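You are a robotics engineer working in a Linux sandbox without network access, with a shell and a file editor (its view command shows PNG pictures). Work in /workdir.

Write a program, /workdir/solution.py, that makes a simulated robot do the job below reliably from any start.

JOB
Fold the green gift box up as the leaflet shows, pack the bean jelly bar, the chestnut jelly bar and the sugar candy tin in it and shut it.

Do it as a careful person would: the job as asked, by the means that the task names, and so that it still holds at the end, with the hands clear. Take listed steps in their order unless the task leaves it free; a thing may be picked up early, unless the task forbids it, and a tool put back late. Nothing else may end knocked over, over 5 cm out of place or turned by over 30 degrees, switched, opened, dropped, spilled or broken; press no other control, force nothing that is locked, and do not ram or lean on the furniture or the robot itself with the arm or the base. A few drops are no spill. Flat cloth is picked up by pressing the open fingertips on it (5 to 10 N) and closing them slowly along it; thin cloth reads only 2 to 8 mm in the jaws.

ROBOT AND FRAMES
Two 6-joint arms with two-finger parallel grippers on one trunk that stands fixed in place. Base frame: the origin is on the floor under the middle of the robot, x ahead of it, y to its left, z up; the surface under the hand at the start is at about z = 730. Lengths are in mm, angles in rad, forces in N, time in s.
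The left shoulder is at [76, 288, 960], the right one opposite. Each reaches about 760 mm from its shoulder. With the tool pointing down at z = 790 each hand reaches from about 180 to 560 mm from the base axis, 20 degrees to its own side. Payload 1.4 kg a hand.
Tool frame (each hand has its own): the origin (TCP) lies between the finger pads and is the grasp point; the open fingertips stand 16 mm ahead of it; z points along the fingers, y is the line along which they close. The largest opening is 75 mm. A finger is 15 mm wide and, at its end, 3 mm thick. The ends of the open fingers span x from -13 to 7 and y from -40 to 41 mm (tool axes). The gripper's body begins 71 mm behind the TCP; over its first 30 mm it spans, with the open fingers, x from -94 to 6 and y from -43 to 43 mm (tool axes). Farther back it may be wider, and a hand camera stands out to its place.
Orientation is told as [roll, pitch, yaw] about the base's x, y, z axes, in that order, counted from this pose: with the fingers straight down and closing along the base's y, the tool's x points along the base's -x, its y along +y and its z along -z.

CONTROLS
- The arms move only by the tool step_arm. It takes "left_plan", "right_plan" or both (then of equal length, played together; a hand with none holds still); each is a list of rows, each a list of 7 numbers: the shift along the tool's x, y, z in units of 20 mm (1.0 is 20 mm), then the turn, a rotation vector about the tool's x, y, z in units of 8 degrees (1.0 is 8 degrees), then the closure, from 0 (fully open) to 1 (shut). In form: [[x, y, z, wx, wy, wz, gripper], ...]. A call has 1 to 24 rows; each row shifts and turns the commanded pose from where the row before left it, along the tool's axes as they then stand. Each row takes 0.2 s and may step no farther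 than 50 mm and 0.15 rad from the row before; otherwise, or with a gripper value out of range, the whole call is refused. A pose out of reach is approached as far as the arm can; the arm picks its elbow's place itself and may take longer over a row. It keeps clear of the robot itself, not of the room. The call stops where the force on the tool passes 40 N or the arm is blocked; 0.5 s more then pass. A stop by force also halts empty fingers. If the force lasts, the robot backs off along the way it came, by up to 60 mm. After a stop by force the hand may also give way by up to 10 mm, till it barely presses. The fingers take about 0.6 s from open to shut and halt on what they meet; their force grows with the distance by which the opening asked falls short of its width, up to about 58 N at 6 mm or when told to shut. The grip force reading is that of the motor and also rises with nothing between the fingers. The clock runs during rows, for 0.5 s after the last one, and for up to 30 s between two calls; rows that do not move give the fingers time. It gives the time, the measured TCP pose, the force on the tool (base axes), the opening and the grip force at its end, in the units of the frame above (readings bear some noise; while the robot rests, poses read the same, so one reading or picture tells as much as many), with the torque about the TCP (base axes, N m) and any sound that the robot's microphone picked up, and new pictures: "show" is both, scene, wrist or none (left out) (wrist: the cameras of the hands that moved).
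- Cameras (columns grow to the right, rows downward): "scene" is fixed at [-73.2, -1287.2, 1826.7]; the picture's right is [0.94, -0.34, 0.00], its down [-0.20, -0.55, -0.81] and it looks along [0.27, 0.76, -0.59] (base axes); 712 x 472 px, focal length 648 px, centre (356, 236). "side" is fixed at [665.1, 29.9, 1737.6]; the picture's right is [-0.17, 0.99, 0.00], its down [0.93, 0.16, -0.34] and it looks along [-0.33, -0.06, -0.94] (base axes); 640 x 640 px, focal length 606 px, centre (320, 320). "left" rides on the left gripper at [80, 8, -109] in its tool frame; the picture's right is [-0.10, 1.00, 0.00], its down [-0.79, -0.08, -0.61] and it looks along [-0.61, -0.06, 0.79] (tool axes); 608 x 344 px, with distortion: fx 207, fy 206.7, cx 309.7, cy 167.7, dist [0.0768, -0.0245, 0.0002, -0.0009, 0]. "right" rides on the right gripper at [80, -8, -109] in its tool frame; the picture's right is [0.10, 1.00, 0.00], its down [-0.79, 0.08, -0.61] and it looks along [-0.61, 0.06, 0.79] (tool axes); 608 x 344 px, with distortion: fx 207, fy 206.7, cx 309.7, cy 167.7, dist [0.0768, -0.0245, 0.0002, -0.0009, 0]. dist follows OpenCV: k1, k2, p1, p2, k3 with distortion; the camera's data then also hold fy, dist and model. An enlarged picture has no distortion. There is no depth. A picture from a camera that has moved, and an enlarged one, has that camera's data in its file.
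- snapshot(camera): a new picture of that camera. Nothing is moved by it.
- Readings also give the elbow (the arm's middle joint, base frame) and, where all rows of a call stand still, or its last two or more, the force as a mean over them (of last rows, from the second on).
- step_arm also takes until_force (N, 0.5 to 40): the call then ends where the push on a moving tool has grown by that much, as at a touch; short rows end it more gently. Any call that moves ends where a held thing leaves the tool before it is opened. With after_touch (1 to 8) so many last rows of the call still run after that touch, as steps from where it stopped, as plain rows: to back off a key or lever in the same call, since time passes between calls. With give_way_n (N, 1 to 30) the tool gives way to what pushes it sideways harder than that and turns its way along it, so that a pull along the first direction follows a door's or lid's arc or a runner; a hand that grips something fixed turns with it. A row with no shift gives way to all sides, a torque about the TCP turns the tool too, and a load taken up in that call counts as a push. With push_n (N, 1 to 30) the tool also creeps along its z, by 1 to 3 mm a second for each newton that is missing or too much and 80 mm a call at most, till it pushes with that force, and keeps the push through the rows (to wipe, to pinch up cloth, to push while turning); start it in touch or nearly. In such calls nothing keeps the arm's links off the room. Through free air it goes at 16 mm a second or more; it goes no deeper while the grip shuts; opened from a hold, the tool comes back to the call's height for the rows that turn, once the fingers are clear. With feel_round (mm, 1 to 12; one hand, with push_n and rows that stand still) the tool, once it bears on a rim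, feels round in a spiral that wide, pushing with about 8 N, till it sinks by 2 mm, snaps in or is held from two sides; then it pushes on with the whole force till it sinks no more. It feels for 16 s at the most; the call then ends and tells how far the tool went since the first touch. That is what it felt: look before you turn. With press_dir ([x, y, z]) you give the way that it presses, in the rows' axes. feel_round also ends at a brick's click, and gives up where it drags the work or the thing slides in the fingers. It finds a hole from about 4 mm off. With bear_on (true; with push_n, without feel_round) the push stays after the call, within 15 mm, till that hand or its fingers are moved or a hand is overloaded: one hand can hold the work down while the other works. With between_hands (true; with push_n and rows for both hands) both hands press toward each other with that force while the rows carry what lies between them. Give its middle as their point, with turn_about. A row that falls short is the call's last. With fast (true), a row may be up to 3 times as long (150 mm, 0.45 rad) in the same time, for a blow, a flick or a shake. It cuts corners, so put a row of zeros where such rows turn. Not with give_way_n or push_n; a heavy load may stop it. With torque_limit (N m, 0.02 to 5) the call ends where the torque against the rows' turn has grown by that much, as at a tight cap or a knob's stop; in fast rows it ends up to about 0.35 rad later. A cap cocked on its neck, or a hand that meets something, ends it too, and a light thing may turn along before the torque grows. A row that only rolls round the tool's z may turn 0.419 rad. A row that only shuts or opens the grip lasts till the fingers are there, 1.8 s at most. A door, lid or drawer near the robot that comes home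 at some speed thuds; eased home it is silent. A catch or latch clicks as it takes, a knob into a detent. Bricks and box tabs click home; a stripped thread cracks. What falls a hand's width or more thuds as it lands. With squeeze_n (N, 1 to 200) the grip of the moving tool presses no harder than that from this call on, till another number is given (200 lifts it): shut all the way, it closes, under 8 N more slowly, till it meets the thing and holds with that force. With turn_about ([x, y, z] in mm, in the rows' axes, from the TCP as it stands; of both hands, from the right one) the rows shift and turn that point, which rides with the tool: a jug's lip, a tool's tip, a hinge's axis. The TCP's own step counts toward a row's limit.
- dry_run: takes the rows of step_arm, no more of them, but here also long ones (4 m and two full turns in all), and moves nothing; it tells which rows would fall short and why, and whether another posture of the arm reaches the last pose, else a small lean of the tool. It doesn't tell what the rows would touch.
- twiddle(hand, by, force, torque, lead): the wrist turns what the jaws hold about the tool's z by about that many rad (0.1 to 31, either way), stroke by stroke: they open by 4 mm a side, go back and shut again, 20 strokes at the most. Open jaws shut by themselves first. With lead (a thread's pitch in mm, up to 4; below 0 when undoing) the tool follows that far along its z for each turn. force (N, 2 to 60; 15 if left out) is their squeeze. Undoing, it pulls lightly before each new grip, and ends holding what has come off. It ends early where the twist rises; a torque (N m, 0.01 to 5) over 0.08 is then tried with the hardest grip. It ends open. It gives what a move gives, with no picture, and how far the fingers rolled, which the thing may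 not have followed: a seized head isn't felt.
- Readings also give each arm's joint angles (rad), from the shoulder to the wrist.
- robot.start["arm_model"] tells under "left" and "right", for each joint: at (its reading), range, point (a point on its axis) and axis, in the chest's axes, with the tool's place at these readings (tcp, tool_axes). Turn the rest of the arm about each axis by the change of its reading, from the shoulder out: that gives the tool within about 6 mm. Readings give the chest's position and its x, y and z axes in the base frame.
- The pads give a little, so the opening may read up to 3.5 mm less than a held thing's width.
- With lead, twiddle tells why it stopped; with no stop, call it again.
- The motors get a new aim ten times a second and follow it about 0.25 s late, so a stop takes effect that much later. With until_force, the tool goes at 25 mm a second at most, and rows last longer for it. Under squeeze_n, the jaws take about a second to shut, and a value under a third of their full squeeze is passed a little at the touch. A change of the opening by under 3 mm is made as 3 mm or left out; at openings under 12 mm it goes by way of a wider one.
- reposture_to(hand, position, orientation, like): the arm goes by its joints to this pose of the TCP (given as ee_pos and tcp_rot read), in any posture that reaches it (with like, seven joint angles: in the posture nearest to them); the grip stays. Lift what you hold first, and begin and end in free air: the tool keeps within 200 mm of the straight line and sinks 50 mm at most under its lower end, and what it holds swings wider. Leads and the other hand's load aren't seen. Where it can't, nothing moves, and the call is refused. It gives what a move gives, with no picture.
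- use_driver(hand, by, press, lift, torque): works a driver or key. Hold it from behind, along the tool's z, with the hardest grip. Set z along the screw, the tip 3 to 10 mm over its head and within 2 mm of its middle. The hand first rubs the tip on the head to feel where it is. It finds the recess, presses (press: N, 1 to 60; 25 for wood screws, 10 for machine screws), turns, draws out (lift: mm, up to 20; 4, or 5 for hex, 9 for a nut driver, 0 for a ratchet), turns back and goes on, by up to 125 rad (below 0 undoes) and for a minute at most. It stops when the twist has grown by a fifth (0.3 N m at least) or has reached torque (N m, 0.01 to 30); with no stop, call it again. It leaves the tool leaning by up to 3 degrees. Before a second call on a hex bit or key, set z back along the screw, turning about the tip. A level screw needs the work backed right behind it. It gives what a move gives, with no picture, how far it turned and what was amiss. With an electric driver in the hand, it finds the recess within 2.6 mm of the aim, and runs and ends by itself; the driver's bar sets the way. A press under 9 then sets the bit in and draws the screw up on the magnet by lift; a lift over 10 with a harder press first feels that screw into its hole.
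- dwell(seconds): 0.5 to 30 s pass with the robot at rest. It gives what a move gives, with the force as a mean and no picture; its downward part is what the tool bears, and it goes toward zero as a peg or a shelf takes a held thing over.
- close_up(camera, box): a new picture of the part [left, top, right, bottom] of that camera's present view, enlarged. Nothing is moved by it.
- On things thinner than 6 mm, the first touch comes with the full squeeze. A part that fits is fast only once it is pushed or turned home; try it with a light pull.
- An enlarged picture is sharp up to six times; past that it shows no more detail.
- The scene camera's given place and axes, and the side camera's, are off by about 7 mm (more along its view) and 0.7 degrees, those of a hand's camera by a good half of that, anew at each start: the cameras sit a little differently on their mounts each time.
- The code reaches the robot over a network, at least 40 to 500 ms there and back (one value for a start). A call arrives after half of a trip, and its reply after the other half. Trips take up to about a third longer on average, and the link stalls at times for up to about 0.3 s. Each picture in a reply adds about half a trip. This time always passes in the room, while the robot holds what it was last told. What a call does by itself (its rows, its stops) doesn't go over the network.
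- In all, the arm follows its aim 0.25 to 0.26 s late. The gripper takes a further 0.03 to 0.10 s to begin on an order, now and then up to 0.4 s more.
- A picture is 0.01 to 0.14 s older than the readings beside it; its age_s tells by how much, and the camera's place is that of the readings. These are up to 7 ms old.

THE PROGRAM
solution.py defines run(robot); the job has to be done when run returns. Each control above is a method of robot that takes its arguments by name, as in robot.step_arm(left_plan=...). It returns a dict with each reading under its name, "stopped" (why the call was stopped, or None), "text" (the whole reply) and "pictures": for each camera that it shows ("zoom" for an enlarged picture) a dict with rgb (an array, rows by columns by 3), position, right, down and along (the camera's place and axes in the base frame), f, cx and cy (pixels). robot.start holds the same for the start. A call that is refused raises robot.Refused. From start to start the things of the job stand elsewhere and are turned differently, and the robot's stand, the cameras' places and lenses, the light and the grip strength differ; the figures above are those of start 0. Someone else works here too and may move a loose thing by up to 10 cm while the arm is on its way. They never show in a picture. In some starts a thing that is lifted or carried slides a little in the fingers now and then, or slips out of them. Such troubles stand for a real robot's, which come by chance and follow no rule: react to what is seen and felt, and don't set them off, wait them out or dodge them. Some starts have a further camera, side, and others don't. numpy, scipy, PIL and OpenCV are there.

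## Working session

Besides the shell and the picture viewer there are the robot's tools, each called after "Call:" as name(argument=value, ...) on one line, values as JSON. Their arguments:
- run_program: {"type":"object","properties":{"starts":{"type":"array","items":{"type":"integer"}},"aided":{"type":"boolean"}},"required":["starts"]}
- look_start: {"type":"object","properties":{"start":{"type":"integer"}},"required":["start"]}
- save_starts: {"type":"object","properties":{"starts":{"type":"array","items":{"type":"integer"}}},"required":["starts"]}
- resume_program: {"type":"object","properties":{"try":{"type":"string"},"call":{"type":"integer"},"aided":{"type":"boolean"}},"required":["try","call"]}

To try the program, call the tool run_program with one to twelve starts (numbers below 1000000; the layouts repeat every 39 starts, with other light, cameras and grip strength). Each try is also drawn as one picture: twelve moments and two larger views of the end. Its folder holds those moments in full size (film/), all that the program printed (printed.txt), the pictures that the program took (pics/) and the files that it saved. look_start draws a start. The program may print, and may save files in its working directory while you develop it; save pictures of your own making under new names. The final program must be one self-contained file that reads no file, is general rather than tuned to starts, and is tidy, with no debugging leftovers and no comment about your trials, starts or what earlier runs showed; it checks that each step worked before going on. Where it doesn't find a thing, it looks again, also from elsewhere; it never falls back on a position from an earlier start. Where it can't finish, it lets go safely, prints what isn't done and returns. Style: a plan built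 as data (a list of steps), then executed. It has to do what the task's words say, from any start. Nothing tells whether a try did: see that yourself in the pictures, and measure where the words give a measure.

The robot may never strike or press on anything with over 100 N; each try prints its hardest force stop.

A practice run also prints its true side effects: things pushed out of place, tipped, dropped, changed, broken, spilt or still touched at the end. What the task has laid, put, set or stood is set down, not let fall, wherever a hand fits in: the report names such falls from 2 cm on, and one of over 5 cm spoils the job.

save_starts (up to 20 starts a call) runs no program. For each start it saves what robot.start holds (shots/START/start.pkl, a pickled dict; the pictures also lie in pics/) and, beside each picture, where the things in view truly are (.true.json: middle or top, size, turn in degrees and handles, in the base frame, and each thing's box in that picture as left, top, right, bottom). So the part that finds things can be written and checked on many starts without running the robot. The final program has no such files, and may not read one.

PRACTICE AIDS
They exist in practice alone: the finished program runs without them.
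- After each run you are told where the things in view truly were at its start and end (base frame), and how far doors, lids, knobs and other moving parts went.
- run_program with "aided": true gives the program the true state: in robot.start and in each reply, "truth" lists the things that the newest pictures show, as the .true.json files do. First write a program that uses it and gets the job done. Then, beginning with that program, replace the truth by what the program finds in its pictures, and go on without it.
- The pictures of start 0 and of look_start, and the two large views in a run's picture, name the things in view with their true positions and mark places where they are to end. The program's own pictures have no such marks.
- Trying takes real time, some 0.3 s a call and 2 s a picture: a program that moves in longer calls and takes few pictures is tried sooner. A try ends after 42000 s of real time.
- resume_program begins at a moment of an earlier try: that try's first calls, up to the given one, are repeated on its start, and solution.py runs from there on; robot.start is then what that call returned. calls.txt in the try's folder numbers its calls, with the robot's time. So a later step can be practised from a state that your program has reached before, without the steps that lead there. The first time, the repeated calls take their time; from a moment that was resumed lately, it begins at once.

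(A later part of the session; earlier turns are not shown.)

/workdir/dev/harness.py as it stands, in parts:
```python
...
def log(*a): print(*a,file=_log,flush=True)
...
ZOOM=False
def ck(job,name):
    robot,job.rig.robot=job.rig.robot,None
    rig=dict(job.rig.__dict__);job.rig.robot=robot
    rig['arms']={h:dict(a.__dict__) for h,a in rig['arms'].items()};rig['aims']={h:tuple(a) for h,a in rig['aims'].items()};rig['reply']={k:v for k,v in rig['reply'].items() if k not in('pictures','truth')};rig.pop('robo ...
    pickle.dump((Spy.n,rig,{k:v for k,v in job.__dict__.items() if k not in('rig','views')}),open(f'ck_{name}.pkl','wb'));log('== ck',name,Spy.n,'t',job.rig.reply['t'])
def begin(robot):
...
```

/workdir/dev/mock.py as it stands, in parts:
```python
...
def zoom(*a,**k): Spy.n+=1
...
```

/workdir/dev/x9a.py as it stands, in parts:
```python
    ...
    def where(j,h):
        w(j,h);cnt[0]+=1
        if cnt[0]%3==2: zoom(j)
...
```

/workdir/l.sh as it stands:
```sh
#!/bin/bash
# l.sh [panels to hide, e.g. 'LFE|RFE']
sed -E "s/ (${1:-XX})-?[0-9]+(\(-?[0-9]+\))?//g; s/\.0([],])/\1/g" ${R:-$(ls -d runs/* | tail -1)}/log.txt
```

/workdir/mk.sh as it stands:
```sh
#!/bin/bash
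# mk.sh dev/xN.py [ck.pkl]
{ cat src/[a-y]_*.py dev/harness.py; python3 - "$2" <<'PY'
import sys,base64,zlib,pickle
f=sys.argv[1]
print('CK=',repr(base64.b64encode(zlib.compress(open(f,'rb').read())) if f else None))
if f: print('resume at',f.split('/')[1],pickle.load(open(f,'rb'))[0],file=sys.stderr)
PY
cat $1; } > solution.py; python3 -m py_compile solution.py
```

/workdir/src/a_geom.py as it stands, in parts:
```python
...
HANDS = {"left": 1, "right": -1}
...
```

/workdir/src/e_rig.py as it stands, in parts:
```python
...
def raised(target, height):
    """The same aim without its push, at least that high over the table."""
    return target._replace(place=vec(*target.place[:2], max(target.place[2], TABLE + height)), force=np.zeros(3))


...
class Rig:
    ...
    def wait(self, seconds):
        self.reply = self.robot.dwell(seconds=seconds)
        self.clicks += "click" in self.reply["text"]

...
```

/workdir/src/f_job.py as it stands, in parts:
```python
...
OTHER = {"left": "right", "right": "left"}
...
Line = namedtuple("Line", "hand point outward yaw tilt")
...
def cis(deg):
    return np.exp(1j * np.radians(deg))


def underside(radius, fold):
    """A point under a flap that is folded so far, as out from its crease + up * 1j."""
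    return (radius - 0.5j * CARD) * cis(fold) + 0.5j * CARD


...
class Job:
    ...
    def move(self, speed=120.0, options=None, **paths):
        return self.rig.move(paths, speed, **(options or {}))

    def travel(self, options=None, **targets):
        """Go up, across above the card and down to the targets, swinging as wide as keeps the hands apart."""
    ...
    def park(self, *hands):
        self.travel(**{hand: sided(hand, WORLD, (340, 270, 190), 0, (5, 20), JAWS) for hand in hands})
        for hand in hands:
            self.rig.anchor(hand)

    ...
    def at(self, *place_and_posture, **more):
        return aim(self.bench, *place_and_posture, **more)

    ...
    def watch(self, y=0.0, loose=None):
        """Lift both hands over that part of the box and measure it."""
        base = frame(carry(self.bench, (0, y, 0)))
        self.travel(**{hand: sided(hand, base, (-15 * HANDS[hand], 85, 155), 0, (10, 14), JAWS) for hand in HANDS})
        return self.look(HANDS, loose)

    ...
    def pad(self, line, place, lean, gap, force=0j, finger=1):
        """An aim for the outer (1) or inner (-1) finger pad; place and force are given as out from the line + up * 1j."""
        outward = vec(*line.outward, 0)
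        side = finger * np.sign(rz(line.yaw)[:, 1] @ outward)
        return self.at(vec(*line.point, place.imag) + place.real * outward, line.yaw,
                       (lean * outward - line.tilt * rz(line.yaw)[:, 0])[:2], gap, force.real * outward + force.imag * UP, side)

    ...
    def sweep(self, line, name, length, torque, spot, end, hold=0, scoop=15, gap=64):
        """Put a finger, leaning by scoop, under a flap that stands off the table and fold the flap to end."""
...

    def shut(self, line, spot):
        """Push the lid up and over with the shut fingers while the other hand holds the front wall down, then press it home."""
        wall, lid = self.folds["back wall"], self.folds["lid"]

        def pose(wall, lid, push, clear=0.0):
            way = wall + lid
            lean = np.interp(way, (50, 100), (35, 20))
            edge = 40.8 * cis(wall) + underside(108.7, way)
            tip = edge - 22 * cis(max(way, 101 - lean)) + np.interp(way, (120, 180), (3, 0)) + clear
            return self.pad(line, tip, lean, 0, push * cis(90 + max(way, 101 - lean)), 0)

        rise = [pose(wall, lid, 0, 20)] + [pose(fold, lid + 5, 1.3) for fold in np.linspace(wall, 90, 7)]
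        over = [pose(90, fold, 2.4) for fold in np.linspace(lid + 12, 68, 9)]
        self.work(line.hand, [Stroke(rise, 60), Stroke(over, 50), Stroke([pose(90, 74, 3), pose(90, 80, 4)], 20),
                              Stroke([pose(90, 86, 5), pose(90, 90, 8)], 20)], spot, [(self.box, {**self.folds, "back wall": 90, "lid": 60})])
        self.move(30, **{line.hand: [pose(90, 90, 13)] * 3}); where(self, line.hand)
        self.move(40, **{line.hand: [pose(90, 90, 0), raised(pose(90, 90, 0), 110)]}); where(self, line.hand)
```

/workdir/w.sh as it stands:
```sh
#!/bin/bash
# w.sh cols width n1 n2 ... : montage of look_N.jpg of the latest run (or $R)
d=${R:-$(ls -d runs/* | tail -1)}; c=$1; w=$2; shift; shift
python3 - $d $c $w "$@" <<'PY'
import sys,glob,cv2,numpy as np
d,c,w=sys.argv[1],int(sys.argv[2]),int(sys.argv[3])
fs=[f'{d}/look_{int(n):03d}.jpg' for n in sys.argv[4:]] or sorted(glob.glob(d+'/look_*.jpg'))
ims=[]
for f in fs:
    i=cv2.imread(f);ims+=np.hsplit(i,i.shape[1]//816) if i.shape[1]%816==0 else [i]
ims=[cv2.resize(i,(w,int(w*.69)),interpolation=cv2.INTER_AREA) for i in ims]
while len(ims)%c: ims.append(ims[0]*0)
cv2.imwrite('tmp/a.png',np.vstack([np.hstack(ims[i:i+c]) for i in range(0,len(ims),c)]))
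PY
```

```bash
cd /workdir && cat src/d_vision.py
```

```text
# ---------------------------------------------------------------- seeing the blank

class View:
    """A picture freed of distortion, with its camera's frame and the part of it that shows the room."""

    def __init__(self, picture):
        rgb = picture["rgb"]
        self.focal = vec(picture["f"], picture.get("fy") or picture["f"])
        self.centre = vec(picture["cx"], picture["cy"])
        self.camera = camera_frame(picture)
        self.clear = np.ones(rgb.shape[:2], np.float32)
        if picture.get("dist") is not None:
            K = np.vstack([np.c_[np.diag(self.focal), self.centre], [0, 0, 1]])
            maps = cv2.initUndistortRectifyMap(K, vec(*picture["dist"]), None, K, rgb.shape[1::-1], cv2.CV_32FC1)
            rgb, self.clear = (cv2.remap(image, *maps, cv2.INTER_LINEAR) for image in (rgb, self.clear))
        self.clear = cv2.erode(self.clear, np.ones((5, 5), np.uint8), borderValue=0)
        self.rgb = cv2.GaussianBlur(rgb.astype(np.float32), (0, 0), 0.7)
        self.excess = self.rgb[..., 1] - self.rgb[..., 0]
        self.green = self.excess / (self.rgb[..., 1] + self.rgb[..., 0] + 12)
        self.doubt = vec(0.7, 0.7, 0.7, 0.003, 0.003, 0.003)

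    def project(self, points):
        return points[..., :2] / np.maximum(points[..., 2:], 5) * self.focal + self.centre

    def pixels(self, points):
        return self.project(carry(inverse(self.camera), points))

    def rays(self, pixels):
        return np.c_[(pixels - self.centre) / self.focal, np.ones(len(pixels))]

    def hide(self, piece, margin):
        """Mask a convex thing, given by its corners in the base frame."""
        points = carry(inverse(self.camera), piece)
        if points[:, 2].max() > 5:
            hull = cv2.convexHull(self.project(points).astype(np.int32))
            cv2.fillConvexPoly(self.clear, hull, 0)
            cv2.polylines(self.clear, [hull], True, 0, 2 * margin)


def sample(image, pixels):
    grid = pixels.astype(np.float32).reshape(len(pixels), -1, 2)
    values = cv2.remap(image, grid[..., 0], grid[..., 1], cv2.INTER_LINEAR)
    return values.reshape(pixels.shape[:-1] + image.shape[2:])


def card_depth(frames, rays):
    """The depth of the nearest green face along each ray; frames are in camera axes."""
    depth = np.full(len(rays), np.inf)
    for name, T in frames.items():
        eye, directions = inverse(T)[:3, 3], rays @ T[:3, :3]
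        reach = ((CARD if eye[2] > CARD / 2 else 0) - eye[2]) / (directions[:, 2] + 1e-12)
        hit = (reach > 0) & inside(PANELS[name][3], eye[:2] + reach[:, None] * directions[:, :2])
        depth = np.where(hit, np.minimum(depth, reach), depth)
    return depth


Edges = namedtuple("Edges", "panel point normal offset found")


def match_edges(view, camera, frames, reach, chosen=slice(None)):
    """For each cut edge that should show, how many pixels off it the green ends."""
    frames = {name: inverse(camera) @ T for name, T in frames.items()}
    panel = EDGE_PANEL[chosen]
    stack = np.array([frames[name] for name in NAMES])[panel]
    R, origin = stack[:, :3, :3], stack[:, :3, 3]
    upper = -(R[:, :, 2] * origin).sum(1) > CARD / 2
    point = np.einsum("nij,nj->ni", R, np.c_[EDGE_PLACE[chosen], upper * CARD]) + origin
    outward = np.einsum("nij,nj->ni", R[:, :, :2], EDGE_NORMAL[chosen])
    facing = R[:, :, 2] * np.where(upper, 1, -1)[:, None]
    pixel = view.project(point)
    normal = unit((view.project(point + np.cross(outward, facing)) - pixel)[:, ::-1] * (1, -1) + 1e-9)
    breadth = ((view.project(point + outward) - pixel) * normal).sum(1)
    normal *= np.sign(breadth)[:, None]
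    rim = ((view.project(point - CARD * facing) - pixel) * normal).sum(1)
    beyond = card_depth(frames, view.rays(pixel + 3.5 * normal))
    shows = ((point[:, 2] > 20) & (np.abs(breadth) > 0.15)
             & (np.minimum(sample(view.clear, pixel - 3 * normal), sample(view.clear, pixel + 3 * normal)) > 0.99)
             & (card_depth(frames, view.rays(pixel)) > point[:, 2] - 1)
             & (np.isinf(beyond) | (rim > 1.5) & (beyond > point[:, 2] + 8)))
    steps = np.arange(-reach - 2, reach + 2.1, 0.5)
    line = pixel[:, None] + steps[:, None] * normal[:, None]
    excess, green, clear = (sample(image, line) for image in (view.excess, view.green, view.clear))
    drop = excess[:, 2:-6] - excess[:, 6:-2]
    ends = ((green[:, :-8] > 0.13) & (np.minimum(green[:, 6:-2], green[:, 8:]) < 0.65 * green[:, :-8])
            & (drop > 3) & (np.minimum(clear[:, :-8], clear[:, 8:]) > 0.99))
    ends = ends[:, 1:-1] & (drop[:, 1:-1] >= np.maximum(drop[:, :-2], drop[:, 2:]))
    steps = steps[5:-5]
    rows, best = np.arange(len(ends)), np.where(ends, np.abs(steps), np.inf).argmin(1)
    a, b, c = (drop[rows, best + k] for k in range(3))
    offset = steps[best] + 0.25 * (a - c) / np.minimum(a - 2 * b + c, -1e-6)
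    return Edges(*(values[shows] for values in (panel, point, normal, offset, ends[rows, best])))


CARRIED_BY = np.array([[crease in lineage(name) for crease in CREASES] for name in NAMES])
Fit = namedtuple("Fit", "box folds cameras weights hits misses")


def fit_blank(views, box, folds, box_doubt, fold_doubt, reaches):
    """Fit the box's place, its folds and small camera errors to the edges in the views."""
    doubt = np.concatenate([box_doubt, np.radians(fold_doubt)] + [view.doubt for view in views])
    change = np.zeros(len(doubt))

    def state():
        moved = frame(box[:3, 3] + change[:3], turn(change[3:6]) @ box[:3, :3])
        bent = {name: folds[name] + np.degrees(d) for name, d in zip(CREASES, change[6:20])}
        return moved, bent, [view.camera @ frame(d[:3], turn(d[3:]))
                             for view, d in zip(views, change[20:].reshape(-1, 6))]

    for reach in reaches:
        moved, bent, cameras = state()
        frames = panel_frames(moved, bent)
        pivots = np.array([carry(frames[name], PANELS[name][1]) for name in CREASES])
        axes = np.array([frames[name][:3, :3] @ PANELS[name][2] for name in CREASES])
        matches = [match_edges(view, camera, frames, reach) for view, camera in zip(views, cameras)]
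        blocks = []
        for k, (view, camera, edges) in enumerate(zip(views, cameras, matches)):
            point = edges.point[edges.found]
            slope = edges.normal[edges.found] * view.focal / point[:, 2:]
            slope = np.c_[slope, -(slope * point[:, :2]).sum(1) / point[:, 2]]
            place, pull = carry(camera, point), slope @ camera[:3, :3].T
            block = np.zeros((len(point), len(change)))
            block[:, :6] = np.c_[pull, np.cross(place - moved[:3, 3], pull)]
            block[:, 6:20] = ((np.cross(axes, place[:, None] - pivots) * pull[:, None]).sum(2)
                              * CARRIED_BY[edges.panel[edges.found]])
            block[:, 20 + 6 * k:26 + 6 * k] = -np.c_[slope, np.cross(point, slope)]
            blocks.append(block)
        J, offset = np.vstack(blocks), np.concatenate([edges.offset[edges.found] for edges in matches])
        step, scale = np.zeros(len(change)), max(0.5, reach / 5)
        for spread in (4 * scale, 2 * scale, scale, scale):
            weight = 0.1 / (spread ** 2 + (offset - J @ step) ** 2)
            weights = J.T @ (J * weight[:, None])
            step = np.linalg.solve(weights + np.diag(doubt ** -2), J.T @ (weight * offset) - change / doubt ** 2)
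        change += step
    panel = np.concatenate([edges.panel for edges in matches])
    close = np.concatenate([edges.found & (np.abs(edges.offset) < 1.2) for edges in matches])
    hits, misses = (np.bincount(panel[which], minlength=len(NAMES)) for which in (close, ~close))
    return Fit(*state(), weights, hits, misses)


def scan_fold(views, box, folds, crease, angles):
    """The angle of one crease at which the edges that it carries agree best with the views."""
    chosen = CARRIED_BY[EDGE_PANEL, CREASES.index(crease)]
    scores = []
    for angle in angles:
        frames = panel_frames(box, {**folds, crease: angle})
        matches = [match_edges(view, view.camera, frames, 4, chosen) for view in views]
        scores.append(sum(np.where(m.found, 1 - np.abs(m.offset) / 3, -0.5).sum() for m in matches))
    return float(angles[int(np.argmax(scores))])


# ---------------------------------------------------------------- calibration

FINGER_BACK = [(11, 3.9), (5, 4.8), (-2, 6.2), (-10, 7.7), (-20, 11.7), (-30, 16.0), (-40, 20.3), (-48, 23.5)]


def finger_marks(arm, views):
    """Rays to the outline of the open fingers, with the tool points and directions that they measure."""
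    image = np.mean([view.rgb[..., 1] + view.excess for view in views], 0)
    marks = [(vec(6, s * (JAWS / 2 + thick), z), vec(0, s, 0)) for s in (-1, 1) for z, thick in FINGER_BACK]
    marks += [(vec(5, s * (JAWS / 2 + 1.5), 17.3), vec(0, 0, 1)) for s in (-1, 1)]
    steps, found = np.arange(-7, 7, 0.1), []
    for point, direction in marks:
        line = views[0].project(carry(inverse(arm.mount()), point + steps[:, None] * direction))
        profile = cv2.GaussianBlur(sample(image, line), (1, 0), sigmaX=0.1, sigmaY=4).ravel()
        found.append((point, line[5 + np.argmax(profile[10:] - profile[:-10])], direction))
    return found


def calibrate(arms, sightings, box, marks):
    """Find both arms' errors and the box's place from camera poses measured against the flat blank."""
    doubt = np.r_[np.radians([1, 0.7, 0.8, 4, 2.5, 2.5]), 20, 8, 8, 4, 4, 4, np.radians([0.3] * 3)]
    doubt = np.r_[doubt, doubt, 100, 100, 1]

    def placed(x):
        return frame(box[:3, 3] + (x[30], x[31], 0), turn([0, 0, x[32]]) @ box[:3, :3])

    def residuals(x):
        errors = dict(zip(HANDS, (x[:15], x[15:30])))
        parts = []
        for view, relative, root in sightings:
            arm, e = arms[view.hand], errors[view.hand]
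            slip = inverse(placed(x) @ relative) @ arm.tool(view.joints, e) @ arm.mount(e)
            parts.append(root @ np.r_[slip[:3, 3], rotvec(slip[:3, :3])])
        for view, found in marks:
            to_camera = inverse(arms[view.hand].mount(errors[view.hand]))
            point, pixel, direction = (np.array(column) for column in zip(*found))
            along = np.where(direction[:, 2:] > 0, (0, 1, 0), (0, 0, -1) + 0.35 * direction)
            seen = view.project(carry(to_camera, point))
            normal = unit((view.project(carry(to_camera, point + along)) - seen)[:, ::-1] * (1, -1))
            parts.append(((pixel - seen) * normal).sum(1) / 0.4)
        return np.concatenate(parts + [x / doubt])

    start = np.r_[arms["left"].errors, arms["right"].errors, 0, 0, 0]
    result = least_squares(residuals, start, x_scale=doubt, loss="soft_l1", f_scale=2, max_nfev=30)
    arms["left"].errors, arms["right"].errors = result.x[:15], result.x[15:30]
    misfit = np.linalg.norm(result.fun[:6 * len(sightings)].reshape(-1, 6), axis=1)
    return placed(result.x), misfit


# ---------------------------------------------------------------- the table from above

CELL = 4.0
MAP_X, MAP_Y = np.meshgrid(np.arange(40, 1000, CELL), np.arange(-620, 800, CELL), indexing="ij")
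FLAT = dict.fromkeys(CREASES, 0.0)
FIXED = np.full(20, 1e-5)


def from_above(view, image, height):
    """An image of the view laid out on a level plane over the table."""
    points = carry(inverse(view.camera), np.dstack([MAP_X, MAP_Y, np.full_like(MAP_X, TABLE + height)]))
    return sample(image, np.where(points[..., 2:] > 20, view.project(points), -9))


def search_blank(view, folds=FLAT):
    """The likeliest places of the blank, folded like that, in one view, best first."""
    seen = from_above(view, np.where(view.green > 0.13, 1, -1).astype(np.float32) * view.clear, CARD)
    if seen.max() <= 0:
        return []
    sight = vec(np.median(MAP_X[seen > 0]), np.median(MAP_Y[seen > 0]), TABLE) - view.camera[:3, 3]
    outlines = [carry(T, np.pad(PANELS[name][3], ((0, 0), (0, 1)))) for name, T in panel_frames(frame(), folds).items()]
    half, places = 66, []
    seen = np.pad(seen, half)
    for yaw in range(0, 360, 6):
        shape = np.zeros((2 * half + 1,) * 2, np.float32)
        for points in outlines:
            outline = ((points @ rz(yaw).T)[:, :2] - points[:, 2:] * sight[:2] / sight[2]) / CELL + half
            cv2.fillPoly(shape, [np.round(outline[:, ::-1]).astype(np.int32)], 1)
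        scores = cv2.matchTemplate(seen, 2 * shape - cv2.dilate(shape, np.ones((11, 11))), cv2.TM_CCORR)
        cell = np.unravel_index(scores.argmax(), scores.shape)
        places.append((scores[cell], frame((MAP_X[cell], MAP_Y[cell], TABLE), rz(yaw))))
    peaks = [place for k, place in enumerate(places) if place[0] >= max(places[k - 1][0], places[k - 59][0])]
    return [box for _, box in sorted(peaks, key=lambda place: -place[0])[:3]]


def sight_blank(view, boxes):
    """The camera's pose against the flat blank and that pose's weight, or None where no guess fits."""
    view.doubt = vec(20, 20, 20, 0.08, 0.08, 0.08)
    reaches = (30, 24, 20, 16, 12, 8, 6, 4, 3, 3)
    fit = max((fit_blank([view], box, FLAT, FIXED[:6], FIXED[6:], reaches) for box in boxes),
              key=lambda fit: fit.hits.sum() - fit.misses.sum())
    if fit.hits.sum() < max(70, 4 * fit.misses.sum()):
        return None
    spread = np.linalg.inv(fit.weights[20:, 20:] + np.diag(view.doubt ** -2)) + np.diag([0.4 ** 2] * 3 + [0.002 ** 2] * 3)
    return view, inverse(fit.box) @ fit.cameras[0], np.linalg.cholesky(np.linalg.inv(spread)).T


def trusted(fit):
    return fit.hits.sum() > max(40, 1.8 * fit.misses.sum())


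def track_blank(views, box, folds, loose):
    """Fit the blank where it was, else near there, else wherever the first view shows its shape."""
    def attempt(box, wide):
        bent = dict(folds)
        if wide:
            box = fit_blank(views, box, bent, vec(30, 30, 0.1, 1e-3, 1e-3, 0.3), np.ones(len(CREASES)), (30, 24, 18, 12, 8, 5)).box
        for crease, (low, high) in loose.items():
            bent[crease] = scan_fold(views, box, bent, crease, np.arange(low, high + 1, 4))
        return fit_blank(views, box, bent, vec(6, 6, 0.5, 0.004, 0.004, 0.06), np.full(len(CREASES), 4.0), (10, 7, 5, 3, 3))

    fits = [attempt(level(box), False)]
    if fits[0].hits.sum() < 4 * fits[0].misses.sum():
        fits.append(attempt(level(box), True))
    if not any(map(trusted, fits)):
        fits += [attempt(guess, True) for guess in search_blank(views[0], folds)]
    return max(fits, key=lambda fit: fit.hits.sum() - fit.misses.sum())
```

```bash
cd /workdir && cat dev/harness.py dev/mock.py dev/x9.py dev/x15.py dev/x16.py dev/x18.py dev/x19.py; ls runs | tail -5; ls runs/060*
```

```text
# ---- dev harness
import pickle, base64, time
np.set_printoptions(precision=1,suppress=True,linewidth=200)
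_log=open('log.txt','w')
def log(*a): print(*a,file=_log,flush=True)
SHORT={'left side':'LS','right side':'RS','left front ear':'LFE','right front ear':'RFE','left back ear':'LBE','right back ear':'RBE','front wall':'FW','wall top':'WT','inner wall':'IW','back wall':'BW','lid':'LID','lid flap':'FLAP','left lid wing':'LW','right lid wing':'RW'}
STD=('t:','stops so far','left_','right_','left joints','right joints','chest','truth','picture','Picture')
class Spy:
    n=0;truth={};fresh={}
    def __init__(s,r): s._r=r;s.start=r.start;s.Refused=r.Refused
    def __getattr__(s,k):
        def f(**kw):
            r=getattr(s._r,k)(**kw)
            if k!='dry_run': Spy.n+=1
            if k not in('snapshot','close_up'):
                for l in r['text'].split('\n'):
                    if not l.startswith(STD): log('   !!',Spy.n,l[:250])
            for t in r.get('truth') or []: Spy.truth[t['name']]=t;Spy.fresh[t['name']]=Spy.n
            return r
        return f
def show(job,views,fit):
    ims=[]
    fr=panel_frames(fit.box,fit.folds)
    for v,c in zip(views,fit.cameras):
        im=cv2.resize(np.clip(v.rgb*1.25,0,255).astype(np.uint8),None,fx=2,fy=2,interpolation=cv2.INTER_CUBIC);e=match_edges(v,c,fr,3)
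        for q,o in zip(v.project(e.point),e.found&(abs(e.offset)<1.2)): cv2.circle(im,tuple(np.round(q*2+.5).astype(int)),1,(255,255,0) if o else (255,0,0),-1)
        cv2.putText(im,str(Spy.n),(210,30),0,1,(255,0,255),2);ims.append(im[:560,200:1016])
    cv2.imwrite(f'look_{Spy.n:03d}.jpg',np.hstack(ims)[...,::-1])
    tr=lambda n:Spy.truth['green gift box '+n]['now'] if Spy.fresh.get('green gift box '+n,-9)>=Spy.n-len(views) else None
    b=Spy.truth.get('green gift box')
    log(f'  look {Spy.n} hit {fit.hits.sum()}/{fit.misses.sum()} box',fit.box[:3,3],np.degrees(rotvec(fit.box[:3,:3])),b and (b['centre'],b['yaw']+90,b['tilt']),' '.join(f"{SHORT[n]}{a:.0f}"+(f"({tr(n):.0f})" if tr(n) is not None else '') for n,a in fit.folds.items() if abs(a)>2.5 or abs(tr(n) or 0)>2.5))
def where(job,h,tag=''):
    r=job.rig;a=r.aims[h];I=inverse(job.box)
    log('  ',tag,Spy.n,h,'at',carry(I,carry(r.tool(h),a.point)),'aim',carry(I,a.place),'F',I[:3,:3]@r.reply[h+'_contact_force'],'gap',r.gap(h))
    if ZOOM: zoom(job)
ZOOM=False
def ck(job,name):
    robot,job.rig.robot=job.rig.robot,None
    rig=dict(job.rig.__dict__);job.rig.robot=robot
    rig['arms']={h:dict(a.__dict__) for h,a in rig['arms'].items()};rig['aims']={h:tuple(a) for h,a in rig['aims'].items()};rig['reply']={k:v for k,v in rig['reply'].items() if k not in('pictures','truth')};rig.pop('robot')
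    pickle.dump((Spy.n,rig,{k:v for k,v in job.__dict__.items() if k not in('rig','views')}),open(f'ck_{name}.pkl','wb'));log('== ck',name,Spy.n,'t',job.rig.reply['t'])
def begin(robot):
    if not CK: return Job(Spy(robot))
    import zlib
    Spy.n,rig,d=pickle.loads(zlib.decompress(base64.b64decode(CK)))
    sp=Spy(robot);sp.start=dict(rig['reply'],pictures={h:dict(position=[0,0,0],right=[1,0,0],down=[0,1,0],along=[0,0,1]) for h in HANDS})
    job=Job(sp);job.__dict__.update(d)
    for h,a in rig.pop('arms').items(): job.rig.arms[h].__dict__.update(a)
    rig['aims']={h:Aim(*a) for h,a in rig['aims'].items()};job.rig.__dict__.update(rig)
    if type(robot).__name__=='Mock': robot.attach(job)
    return job
_cams={}
def zoom(job,cam='scene',at=(0,0,30),half=170):
    if cam not in _cams: _cams[cam]=View(job.rig.robot.snapshot(camera=cam)['pictures'][cam])
    v=_cams[cam];P=carry(job.box,at);uv=v.pixels(P);k=half*v.focal[0]/carry(inverse(v.camera),P)[2];H,W=v.clear.shape
    r=job.rig.robot.close_up(camera=cam,box=[int(max(0,uv[0]-k)),int(max(0,uv[1]-k*.7)),int(min(W,uv[0]+k)),int(min(H,uv[1]+k*.7))])
    im=r['pictures']['zoom']['rgb'][...,::-1].copy();cv2.putText(im,str(Spy.n),(10,30),0,1,(255,0,255),2);cv2.imwrite(f'look_{Spy.n:03d}.jpg',im)
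    b=Spy.truth.get('green gift box')
    log('  zoom',Spy.n,b and (b['centre'],b['yaw']+90,b['tilt']),' '.join(f"{SHORT[n[15:]]}{t['now']:.0f}" for n,t in Spy.truth.items() if abs(t.get('now',0))>1.5 and Spy.fresh[n]==Spy.n))
def peek(job,cam,at,half=14):
    """close-up by a hand camera of a bench point"""
    rig=job.rig;T=rig.tool(cam)@rig.arms[cam].mount();p=carry(inverse(T),carry(job.bench,at));n=p[:2]/p[2];r2=n@n
    uv=n*(1+.0768*r2-.0245*r2*r2)*207+(309.7,167.7);k=max(half*207/p[2],16)
    r=rig.robot.close_up(camera=cam,box=[int(max(0,uv[0]-k*1.45)),int(max(0,uv[1]-k)),int(min(608,uv[0]+k*1.45)),int(min(344,uv[1]+k))])
    im=r['pictures']['zoom']['rgb'][...,::-1].copy();im=(255*(im/255.)**.6).astype(np.uint8);cv2.putText(im,str(Spy.n),(10,30),0,1,(255,0,255),2);cv2.imwrite(f'look_{Spy.n:03d}.jpg',im)
ang=lambda n:Spy.truth['green gift box '+n]['now']
# offline kinematic check of solution.py (needs a checkpoint)
import os,sys
os.makedirs('/workdir/tmp/mock',exist_ok=True);os.chdir('/workdir/tmp/mock')
exec(open('/workdir/solution.py').read())
from scipy.spatial import cKDTree,ConvexHull
def cloud(gap):
    out=[]
    for p in hand_pieces(gap)+[corners((68,95),(-14,14),(-128,-98)),corners((-20,70),(-5,5),(-150,-125))]:
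        t=np.linspace(0,1,6)[:,None,None,None];out.append((p[:,None]*t+p[None]*(1-t)).reshape(-1,3))
    return np.unique(np.round(np.vstack(out)/4)*4,axis=0)
CL={g:cloud(g) for g in range(0,76,15)}
_g=corners(np.arange(-150,242,3),np.arange(-123,124,3),[1.5]);PTS={n:_g[inside(p[3],_g[:,:2])] for n,p in PANELS.items()};OWN=[SHORT.get(n,n) for n,P in PTS.items() for _ in P]
class Mock:
    class Refused(Exception): pass
    start={}
    def attach(s,job): s.job=job;s.cmd={h:a.command.copy() for h,a in job.rig.arms.items()};s.g={h:job.rig.aims[h].gap for h in HANDS};s.t=job.rig.reply['t'];s.prev=dict(job.rig.aims)
    def rep(s):
        r=dict(t=s.t,text='t:',stopped=None)
        for h in HANDS:
            a=s.job.rig.aims[h];T=forward(h,s.job.rig.arms[h].motors(tool_frame(a)))
            r.update({h+'_ee_pos':T[:3,3],h+'_tcp_rot':Rotation.from_matrix(T[:3,:3]@DOWN).as_euler('xyz'),h+'_grip_width':s.g[h],h+'_contact_force':-a.force,h+'_joint angles':[0]*7})
        return r
    def step_arm(s,**kw):
        for h in HANDS:
            for row in kw.get(h+'_plan',[]): s.g[h]=75*(1-row[6])
            if h+'_plan' in kw: n=len(kw[h+'_plan']);assert n<=24
        s.t+=.2*n+.7;msg={}
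        for t in np.linspace(.1,1,10):
            C={};SK={}
            for h in HANDS:
                a=TR[h][min(len(TR[h])-1,int(t*len(TR[h])))] if h+'_plan' in kw else s.job.rig.aims[h]
                T=tool_frame(a);q=np.degrees(backward(h,T));C[h]=carry(T,CL[int(round(a.gap/15))*15])
                if s.job.rig.arms[h].room(T)<0: msg[h+'q']=(round(s.job.rig.arms[h].room(T)),q.round())
                if a.force.any():
                    qq=s.job.rig.arms[h].motors(T,a.force,a.point)
                    if np.degrees(np.minimum(qq-JOINT_LOW,JOINT_HIGH-qq)).min()<-3: msg[h+'fq']=np.degrees(qq).round()
                body=C[h][CL[int(round(a.gap/15))*15][:,2]<-30]
                if body[:,2].min()<742: msg[h+'table']=round(body[:,2].min()-730)
                fr=panel_frames(s.job.box,s.job.folds);body=C[h][CL[int(round(a.gap/15))*15][:,2]<-12]
                d,k=cKDTree(np.vstack([carry(fr[n],P) for n,P in PTS.items()])).query(body)
                if d.min()<6: msg[h+' '+OWN[k[d.argmin()]]]=(round(d.min()),carry(inverse(T),body[d.argmin()]).round())
                C[h]=np.vstack([C[h],s.job.rig.bulk(h,a)]);SK[h]=skeleton(h,s.job.rig.arms[h].motors(T,a.force,a.point))
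            sk=cKDTree(SK['left']).query(SK['right'])[0].min()
            if sk<160: msg['skel']=min(msg.get('skel',999),round(sk))
            d=cKDTree(C['left']).query(C['right'])[0].min()
            if d<14: msg['hands']=min(msg.get('hands',99),round(d))
        if msg: print('call',Spy.n+1,msg)
        return s.rep()
    def snapshot(s,**k): return s.rep()
    def dwell(s,seconds): s.t+=seconds;return s.rep()
    def reposture_to(s,**kw): return s.rep()
TR={};_rows=Rig.rows
def rows(self,hand,targets): TR[hand]=targets;return _rows(self,hand,targets)
Rig.rows=rows
def _look(self,hands,*a,**k): Spy.n+=len(hands);return True
Job.look=_look
def zoom(*a,**k): Spy.n+=1
peek=zoom
import collections;Spy.truth=collections.defaultdict(lambda:collections.defaultdict(int))
if '-v' in sys.argv: log=lambda *a:print(*a) if len(a)<10 else 0
m=Mock();run(m);print('mock ok t=%.0f'%m.t)
def run(robot):
    global ZOOM
    job=begin(robot);rig=job.rig;ZOOM=True
    try:
        job.heave(Line('right',(81.5,-12),(-1,0),90,20),204.2,(110,12),42,7,.6);job.folds['left side']=14;job.watch(0,{'left side':(0,30)})
        job.heave(Line('left',(-81.5,12),(1,0),-90,3),203.2,(-110,-12),42,4,.6);job.folds['right side']=14;job.watch(0,{'right side':(0,30)})
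        ck(job,'set')
        job.sweep(Line('left',(81.5,25),(1,0),-90,15),'left side',41.2,150,(0,-25),145,8);job.folds['left side']=82;job.watch(0,{'left side':(0,120)})
        job.sweep(Line('right',(-81.5,-25),(-1,0),90,20),'right side',41.2,150,(0,25),145,8);job.folds['right side']=82;job.watch(0,{'right side':(0,120)})
        ck(job,'sides')
    except Halted as e: log('HALT',e)
def run(robot):
    global ZOOM
    job=begin(robot);rig=job.rig
    try:
        for hand,name,spot in [('left','left front ear',(0,-80)),('left','right front ear',(0,-80)),('right','left back ear',(0,85)),('right','right back ear',(0,85))]:
            job.tuck(hand,name,spot,148,6);job.folds[name]=85;job.watch(0,{name:(-20,110)})
        ck(job,'ears')
        job.rock(Line('right',(-82,-35),(-1,0),90,30),'front wall',(-10,76),46);job.folds['front wall']=10;job.watch(0,{'front wall':(0,40)})
        job.sweep(Line('left',(81.5,25),(1,0),-90,15),'left side',41.2,40,(0,-35),95);job.folds['left side']=86;job.watch(0)
        ck(job,'fw');ZOOM=True
        job.roll(Line('left',(0,59.1),(0,1),0,0),(0,-45));job.folds.update({n:90 for n in('front wall','wall top','inner wall','left side','right side')});job.watch(0)
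        ck(job,'roll')
    except Halted as e: log('HALT',e)
def run(robot):
    global ZOOM
    job=begin(robot);rig=job.rig;ZOOM=True
    try:
        for hand,v,spot in [('left',45,(-62,52)),('left',45,(-62,51))]:
            job.park(*HANDS)
            line=Line(hand,(v,59.1),(0,1),0,0);other=OTHER[hand]
            astride=lambda gap,outer=CARD/2,force=0j:job.pad(line,outer-gap+12j,0,gap,force,-1)
            place=carry(job.bench,(*spot,46));press=min(20,SHOULDER_TORQUE/np.linalg.norm(place[:2]-(80,290*HANDS[other])))
            pin=rig.posture(other,place,-press*UP,np.vstack([rig.bulk(hand,a) for a in (astride(6),raised(astride(28,7),56))]))
            job.travel(**{hand:raised(astride(28,7),56),other:raised(pin,58)})
            job.move(40,**{hand:[astride(28,7),astride(6,-.5)]});where(job,hand)
            job.move(40,{'squeeze_n':6},**{hand:[astride(6,-.5)]*3})
            job.move(40,**{other:[raised(pin,0),pin,pin]});where(job,other)
            job.move(40,**{hand:[astride(6,-.5,-10j)]*4});where(job,hand)
            job.move(40,{'squeeze_n':200},**{hand:[astride(6,-.5),astride(24,6)]});where(job,hand)
            job.move(60,**{hand:[raised(astride(24,6),60)],other:[raised(pin,60)]});where(job,hand)
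            if ang('wall top')>80: break
        job.watch(0)
        ck(job,'roll')
    except Halted as e: log('HALT',e)
def run(robot):
    global ZOOM
    job=begin(robot);rig=job.rig;ZOOM=False
    try:
        crown=job.at((-30,51.5,45),0,(0,0),0,(0,0,-22))
        job.alone('left',[Stroke([raised(crown,58),raised(crown,0),crown],40,8),Stroke([raised(crown,0),raised(crown,60)],60)]);job.watch(0)
        job.shift(Line('left',(-82,20),(-1,0),-90,15),on_table(418,92,-103));job.watch(-90)
        job.heave(Line('left',(77,-156),(-1,0),-90,25),187,(99,-182),46,6,.6);job.folds['left lid wing']=14;job.watch(-90,{'left lid wing':(0,40)})
        job.rock(Line('left',(53,-55.8),(0,1),0,0),'right lid wing',(-100,-172),48,CARD,1);job.folds['right lid wing']=14;job.watch(-90,{'right lid wing':(0,40)})
        ck(job,'wset')
        job.sweep(Line('right',(77,-170),(1,0),90,15),'left lid wing',33,110,(-30,-125),160,8);job.folds['left lid wing']=92;job.watch(-90,{'left lid wing':(0,120)})
        job.sweep(Line('left',(-77,-156),(-1,0),-90,20),'right lid wing',33,110,(15,-194),160,8);job.folds['right lid wing']=92;job.watch(-90,{'right lid wing':(0,120)})
        ck(job,'wings')
        job.rock(Line('left',(-82,30),(-1,0),-90,30),'back wall',(-5,-84),48);job.folds['back wall']=12;job.watch(-90,{'back wall':(0,30)})
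        ck(job,'tip');ZOOM=True
        job.sweep(Line('right',(28,-208.7),(0,-1),0,0),'lid flap',32.6,175,(-22,-152),168,8,55,40);job.folds['lid flap']=98;job.watch(-90,{'lid flap':(0,120)})
        ck(job,'flap')
        job.sweep(Line('right',(15,-59.2),(0,-1),0,0),'back wall',149.5,200,(-10,10),86,3,45,35);job.folds['back wall']=50;job.watch(-30,{'back wall':(10,90)})
        ck(job,'bw')
        job.shut(Line('right',(0,-59.2),(0,-1),0,0),(-20,55.5,45))
        job.folds.update({'back wall':90,'lid':90});job.watch(0)
        for _ in range(2): rig.wait(10);zoom(job)
        ck(job,'shut')
    except Halted as e: log('HALT',e)
def run(robot):
    global ZOOM
    job=begin(robot);rig=job.rig;ZOOM=True
    try:
        job.park(*HANDS);job.watch(0,{'back wall':(10,90)})
        job.shut(Line('right',(0,-59.2),(0,-1),0,0),(-20,55.5,45))
        job.folds.update({'back wall':90,'lid':90});job.watch(0)
        for _ in range(2): rig.wait(10);zoom(job)
        ck(job,'shut')
    except Halted as e: log('HALT',e)
056_start17
057_start17
058_start17
059_start17
060_start17
calls.txt
ck_shut.pkl
film
film.png
log.txt
look_354.jpg
look_359.jpg
look_361.jpg
look_363.jpg
look_365.jpg
look_368.jpg
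look_370.jpg
look_373.jpg
look_375.jpg
look_377.jpg
pics
printed.txt
solution.py
```

View /workdir/start0/pics/000_side.png

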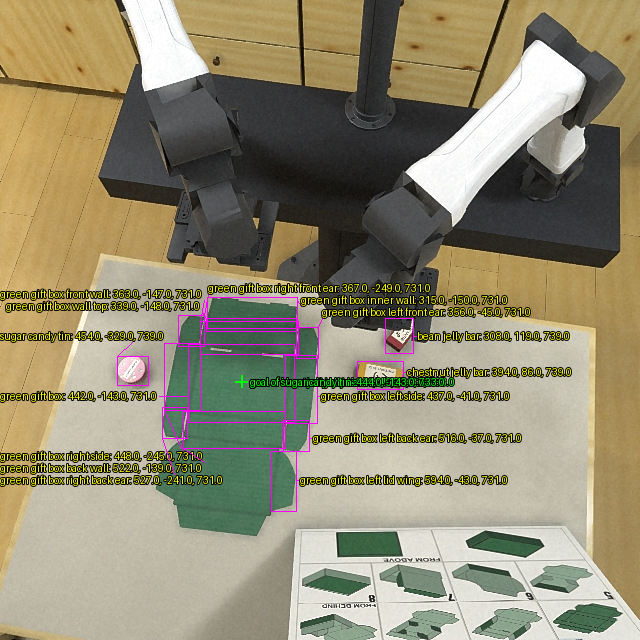

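```bash
cd /workdir && ./l.sh 'LFE|RFE' | cut -c1-260; ./w.sh 3 480 359 361 363 365 368 370; ls pics tmp | head -80
```

```text
  look 354 hit 238/46 box [415.9  99.3 729.9] [  -0.     0.  -100.4] ([431, 99, 731], 260, 0) FW86(89) WT89(88) IW90(91) BW37(37) LID7(7) FLAP104(103) LS90 LBE89(89) LW99(98) RS90 RBE86(86) RW102(103)
   posture left 14 0 [10. 40.]
    357 right at [ 43.2   1.2 130.3] aim [ 45.9  -0.  127.5] F [ 1.9 -0.5 -0.8] gap 0.0
  zoom 359 ([431, 99, 732], 260, 0) WT88 FW89 IW91 RS89 FLAP103 LID14 RW103 LW98 LS89 BW88
    360 right at [-22.4   0.5  74.8] aim [-19.5  -0.   76.2] F [ 1.7 -1.3  1.2] gap 0.0
  zoom 361 ([431, 100, 732], 260, 0) WT88 FW89 IW91 RS89 FLAP103 LID68 RW103 LW98 LS89 BW91
    362 right at [-25.6  -0.   48.3] aim [-25.4  -0.   58.9] F [-0.3  0.1  1.5] gap 0.0
  zoom 363 ([431, 100, 732], 260, 0) WT88 FW89 IW91 RS89 FLAP102 LID86 RW103 LW98 LS89 BW91
    364 right at [-23.5  -0.1  36.5] aim [-27.5  -0.   43.9] F [-2.5  1.5  8.5] gap 0.0
  zoom 365 ([431, 100, 731], 260, 0) WT88 FW89 IW91 RS90 FLAP103 LID94 RW103 LW98 LS90 BW91
    367 right at [-22.9  -1.2  34.9] aim [-27.5  -0.   43.9] F [-0.5  0.3 13.1] gap 0.0
  zoom 368 ([431, 100, 731], 260, 0) WT88 FW89 IW91 RS90 FLAP104 LID94 RW103 LW98 LS90 BW91
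    369 right at [-25.   -1.5 117.9] aim [-27.5  -0.  110.1] F [ 0.5 -1.3  0.9] gap 0.0
  zoom 370 ([439, 138, 731], 259, 0) WT88 FW89 IW91 RS90 FLAP102 RBE88 LID62 RW103 LW98 BW68
  look 373 hit 48/76 box [425.  133.4 730. ] [  0.   -0.  -98.4] ([443, 150, 731], 261, 0) FW86(89) WT89(88) IW90(91) BW89(53) LID90(56) FLAP104(100) LS91 LBE89(88) LW99(98) RS90(90) RBE86(86) RW102(103)
  zoom 375 ([443, 150, 731], 261, 0) WT88 FW89 IW91 RS90 FLAP100 RBE86 LID56 RW103 LW98 LBE88 BW53
  zoom 377 ([443, 150, 731], 261, 0) WT88 FW89 IW91 RS90 FLAP100 RBE86 LID56 RW103 LW98 LBE88 BW53
== ck shut 377 t 965.3
pics:

tmp:
018_start17
a.png
b.png
cal.pkl
cal1.py
cal2.py
cal3.pkl
cal3.py
cal4.py
cal5.pkl
cal5.py
cal6.py
cal7.py
g.py
k.py
mock
o.py
q.py
q2.py
q3.py
r1.py
r2.py
t.py
vis0.py
```

View /workdir/tmp/a.png

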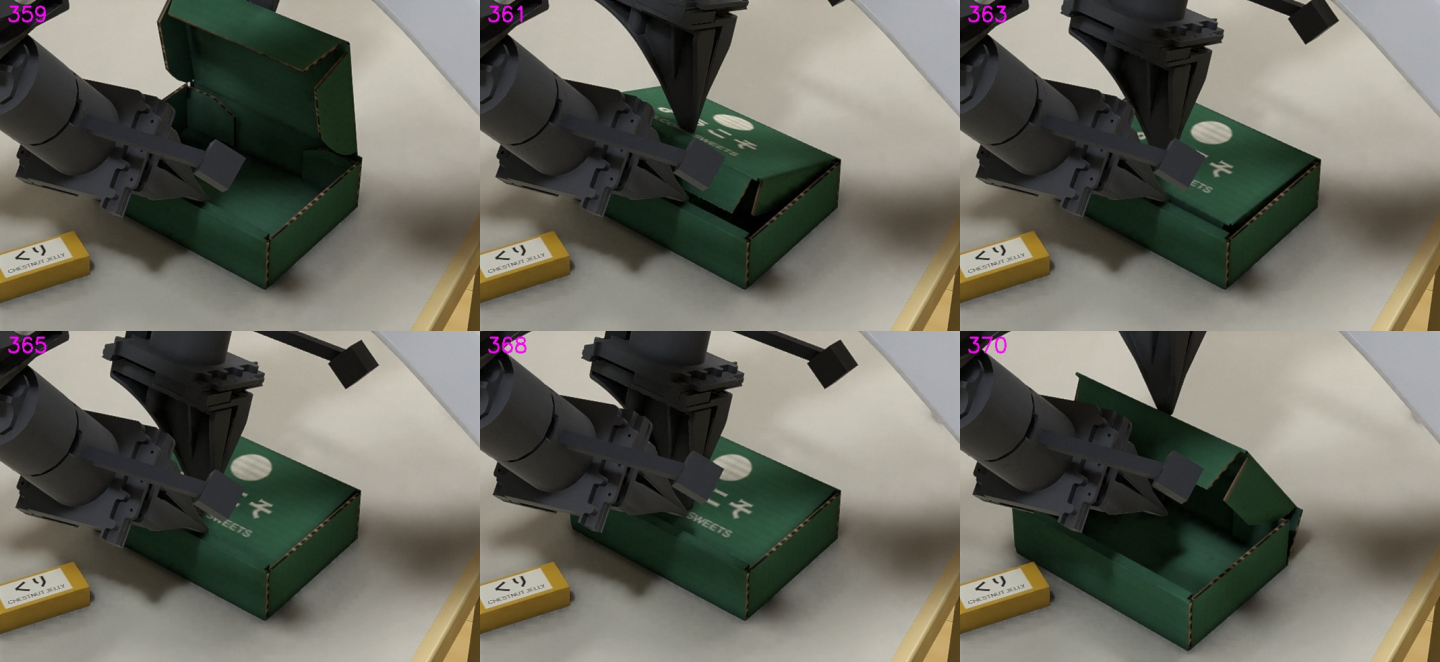

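```bash
cd /workdir && python3 - <<'E'
s=open('src/f_job.py').read()
i=s.index('\n    def shut(')
s=s[:i]+'''    def shut(self, line, spot):
        """Push the lid over with the shut fingers; the other hand pins the front wall and guides the flap in behind it."""
        rig, hand, holder = self.rig, line.hand, OTHER[line.hand]
        wall, lid = self.folds["back wall"], self.folds["lid"]

        def pose(wall, lid, push, clear=0.0):
            way = wall + lid
            tip = 40.8 * cis(wall) + underside(108.7, way) - 26 * cis(max(way, 68)) + np.interp(way, (120, 180), (3, 0))
            return self.pad(line, tip + clear, 33, 0, push * cis(90 + max(way, 68) - np.interp(way, (120, 150), (0, 15))), 0)

        def horn(lean, push=0.0, press=17):
            return self.at(spot, 0, (5, lean), 0, (0, -push, -press))

        rise = [pose(wall, lid, 0, 20)] + [pose(fold, lid + 5, 1.3) for fold in np.linspace(wall, 90, 7)]
        over = [pose(90, fold, 2.4) for fold in np.linspace(lid + 12, 63, 9)]
        self.travel(**{hand: rise[0], holder: raised(horn(42), 58)})
        self.move(30, **{holder: [raised(horn(42), 0), horn(42)]}); where(self, holder)
        self.move(55, **{hand: rise + over}); where(self, hand)
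        self.move(30, **{holder: [horn(lean, 3) for lean in np.linspace(38, 16, 8)]}); where(self, holder)
        self.move(20, **{hand: [pose(90, 70, 3.5), pose(90, 78, 4.5)]}); where(self, hand)
        self.move(30, **{holder: [horn(40)]})
        self.move(20, **{hand: [pose(90, 86, 6), pose(90, 90, 10)]}); where(self, hand)
        rig.wait(10)
        self.move(20, **{hand: [pose(90, 90, 4), pose(90, 90, 2), pose(90, 90, 0), pose(90, 80, 0)]}); where(self, hand)
        self.move(40, **{hand: [raised(pose(90, 80, 0), 90)] * 2, holder: [raised(horn(40), 0), raised(horn(40), 70)]}); where(self, hand)
'''
open('src/f_job.py','w').write(s)
E
cat > dev/x20.py <<'E'
def run(robot):
    global ZOOM
    job=begin(robot);rig=job.rig;ZOOM=False
    try:
        job.sweep(Line('right',(28,-208.7),(0,-1),0,0),'lid flap',32.6,175,(-22,-152),125,3,55,40);job.folds['lid flap']=70;job.watch(-90,{'lid flap':(0,120)})
        ck(job,'flap')
        job.sweep(Line('right',(15,-59.2),(0,-1),0,0),'back wall',149.5,200,(-10,10),86,3,45,35);job.folds['back wall']=40;job.folds['lid']=7;job.park(*HANDS);job.watch(0,{'back wall':(10,90)})
        ck(job,'bw');ZOOM=True
        job.shut(Line('right',(0,-59.2),(0,-1),0,0),(-12,51.5,45))
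        job.folds.update({'back wall':90,'lid':90,'lid flap':90});job.watch(0)
        for _ in range(2): rig.wait(15);zoom(job)
        ck(job,'shut')
    except Halted as e: log('HALT',e)
E
./mk.sh dev/x20.py runs/059_start17/ck_tip.pkl && python3 dev/mock.py
```

```text
call 330 {'right FLAP': (6, array([ -8.,  16., -20.]))}
call 331 {'right FLAP': (2, array([ -8., -16., -20.]))}
call 345 {'right FLAP': (5, array([ -8., -12., -20.]))}
call 348 {'skel': 159}
call 350 {'skel': 152}
call 352 {'skel': 159}
mock ok t=959resume at 059_start17 312
```

Call:
resume_program(try="059_start17", call=312, aided=true)

```text
start 17: the program ran to its end; ended at 940 s after 50 calls; force stops 2, the hardest at 40 N; side effects: none; picture: runs/061_start17/film.png
truly, at the start (base frame, mm): green gift box middle [393.0, 41.0, 731.0], turned -78.0 degrees; bean jelly bar middle [400.0, 340.0, 739.0], turned -83.0 degrees; green gift box inside top [394.0, 41.0, 733.0], turned -78.0 degrees; chestnut jelly bar middle [511.0, 240.0, 739.0], turned -125.0 degrees; sugar candy tin middle [324.0, -154.0, 739.0], turned -108.0 degrees; green gift box inner wall middle [268.0, 15.0, 731.0], turned to -0.0 degrees (shut 90.0, open 0.0); green gift box wall top middle [291.0, 20.0, 731.0], turned to -0.0 degrees (shut 90.0, open 0.0); green gift box front wall middle [315.0, 25.0, 731.0], turned to -0.0 degrees (shut 90.0, open 0.0); green gift box right front ear middle [333.0, -75.0, 731.0], turned to -0.0 degrees (shut 90.0, open 0.0); green gift box left side middle [372.0, 141.0, 731.0], turned to 0.0 degrees (shut 90.0, open 0.0); green gift box left back ear middle [450.0, 157.0, 731.0], turned to 0.0 degrees (shut 90.0, open 0.0); green gift box left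 front ear middle [293.0, 124.0, 731.0], turned to -0.0 degrees (shut 90.0, open 0.0); green gift box right side middle [413.0, -59.0, 731.0], turned to 0.0 degrees (shut 90.0, open 0.0); green gift box left lid wing middle [528.0, 162.0, 731.0], turned to 0.0 degrees (shut 90.0, open 0.0); green gift box back wall middle [471.0, 57.0, 731.0], turned to -0.0 degrees (shut 90.0, open 0.0); green gift box right back ear middle [491.0, -43.0, 731.0], turned to 0.0 degrees (shut 90.0, open 0.0)
truly, at the end (base frame, mm): green gift box middle [422.0, 77.0, 732.0], turned 160.0 degrees; bean jelly bar middle [400.0, 340.0, 739.0], turned -83.0 degrees; green gift box inside top [422.0, 75.0, 733.0], turned 160.0 degrees; chestnut jelly bar middle [511.0, 240.0, 739.0], turned -125.0 degrees; sugar candy tin middle [307.0, -168.0, 739.0], turned -103.0 degrees; green gift box wall top middle [442.0, 129.0, 773.0], turned to 88.4 degrees (shut 90.0, open 0.0); green gift box left back ear middle [456.0, -1.0, 751.0], turned to 75.7 degrees (shut 90.0, open 0.0); green gift box right front ear middle [389.0, 149.0, 752.0], turned to 89.5 degrees (shut 90.0, open 0.0); green gift box front wall middle [443.0, 132.0, 752.0], turned to 89.3 degrees (shut 90.0, open 0.0); green gift box inner wall middle [441.0, 126.0, 753.0], turned to 90.6 degrees (shut 90.0, open 0.0); green gift box left side middle [498.0, 49.0, 752.0], turned to 91.6 degrees (shut 90.0, open 0.0); green gift box back wall middle [395.0, 2.0, 731.0], turned to -0.0 degrees (shut 90.0, open 0.0); green gift box right side middle [346.0, 105.0, 752.0], turned to 88.9 degrees (shut 90.0, open 0.0); green gift box right back ear middle [346.0, 40.0, 752.0], turned to 76.1 degrees (shut 90.0, open 0.0); green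 gift box left lid wing middle [453.0, -102.0, 735.0], turned to 14.3 degrees (shut 90.0, open 0.0); green gift box lid middle [369.0, -68.0, 732.0], turned to 0.1 degrees (shut 90.0, open 0.0)
truly, parts that move: green gift box inner wall turns from 90 (shut) to 0 (open) degrees: -0 at the start, -0 to 97.1 on the way, 90.6 at the end; green gift box wall top turns from 90 (shut) to 0 (open) degrees: -0 at the start, -0 to 88.5 on the way, 88.4 at the end; green gift box front wall turns from 90 (shut) to 0 (open) degrees: -0 at the start, -0 to 89.5 on the way, 89.3 at the end; green gift box right front ear turns from 90 (shut) to 0 (open) degrees: -0 at the start, -0 to 89.5 on the way, 89.5 at the end; green gift box left side turns from 90 (shut) to 0 (open) degrees: 0 at the start, 0 to 91.9 on the way, 91.6 at the end; green gift box left back ear turns from 90 (shut) to 0 (open) degrees: 0 at the start, 0 to 90.9 on the way, 75.7 at the end; green gift box left front ear turns from 90 (shut) to 0 (open) degrees: -0 at the start, -0 to -0 on the way, -0 at the end; green gift box right side turns from 90 (shut) to 0 (open) degrees: 0 at the start, 0 to 90.4 on the way, 88.9 at the end
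```

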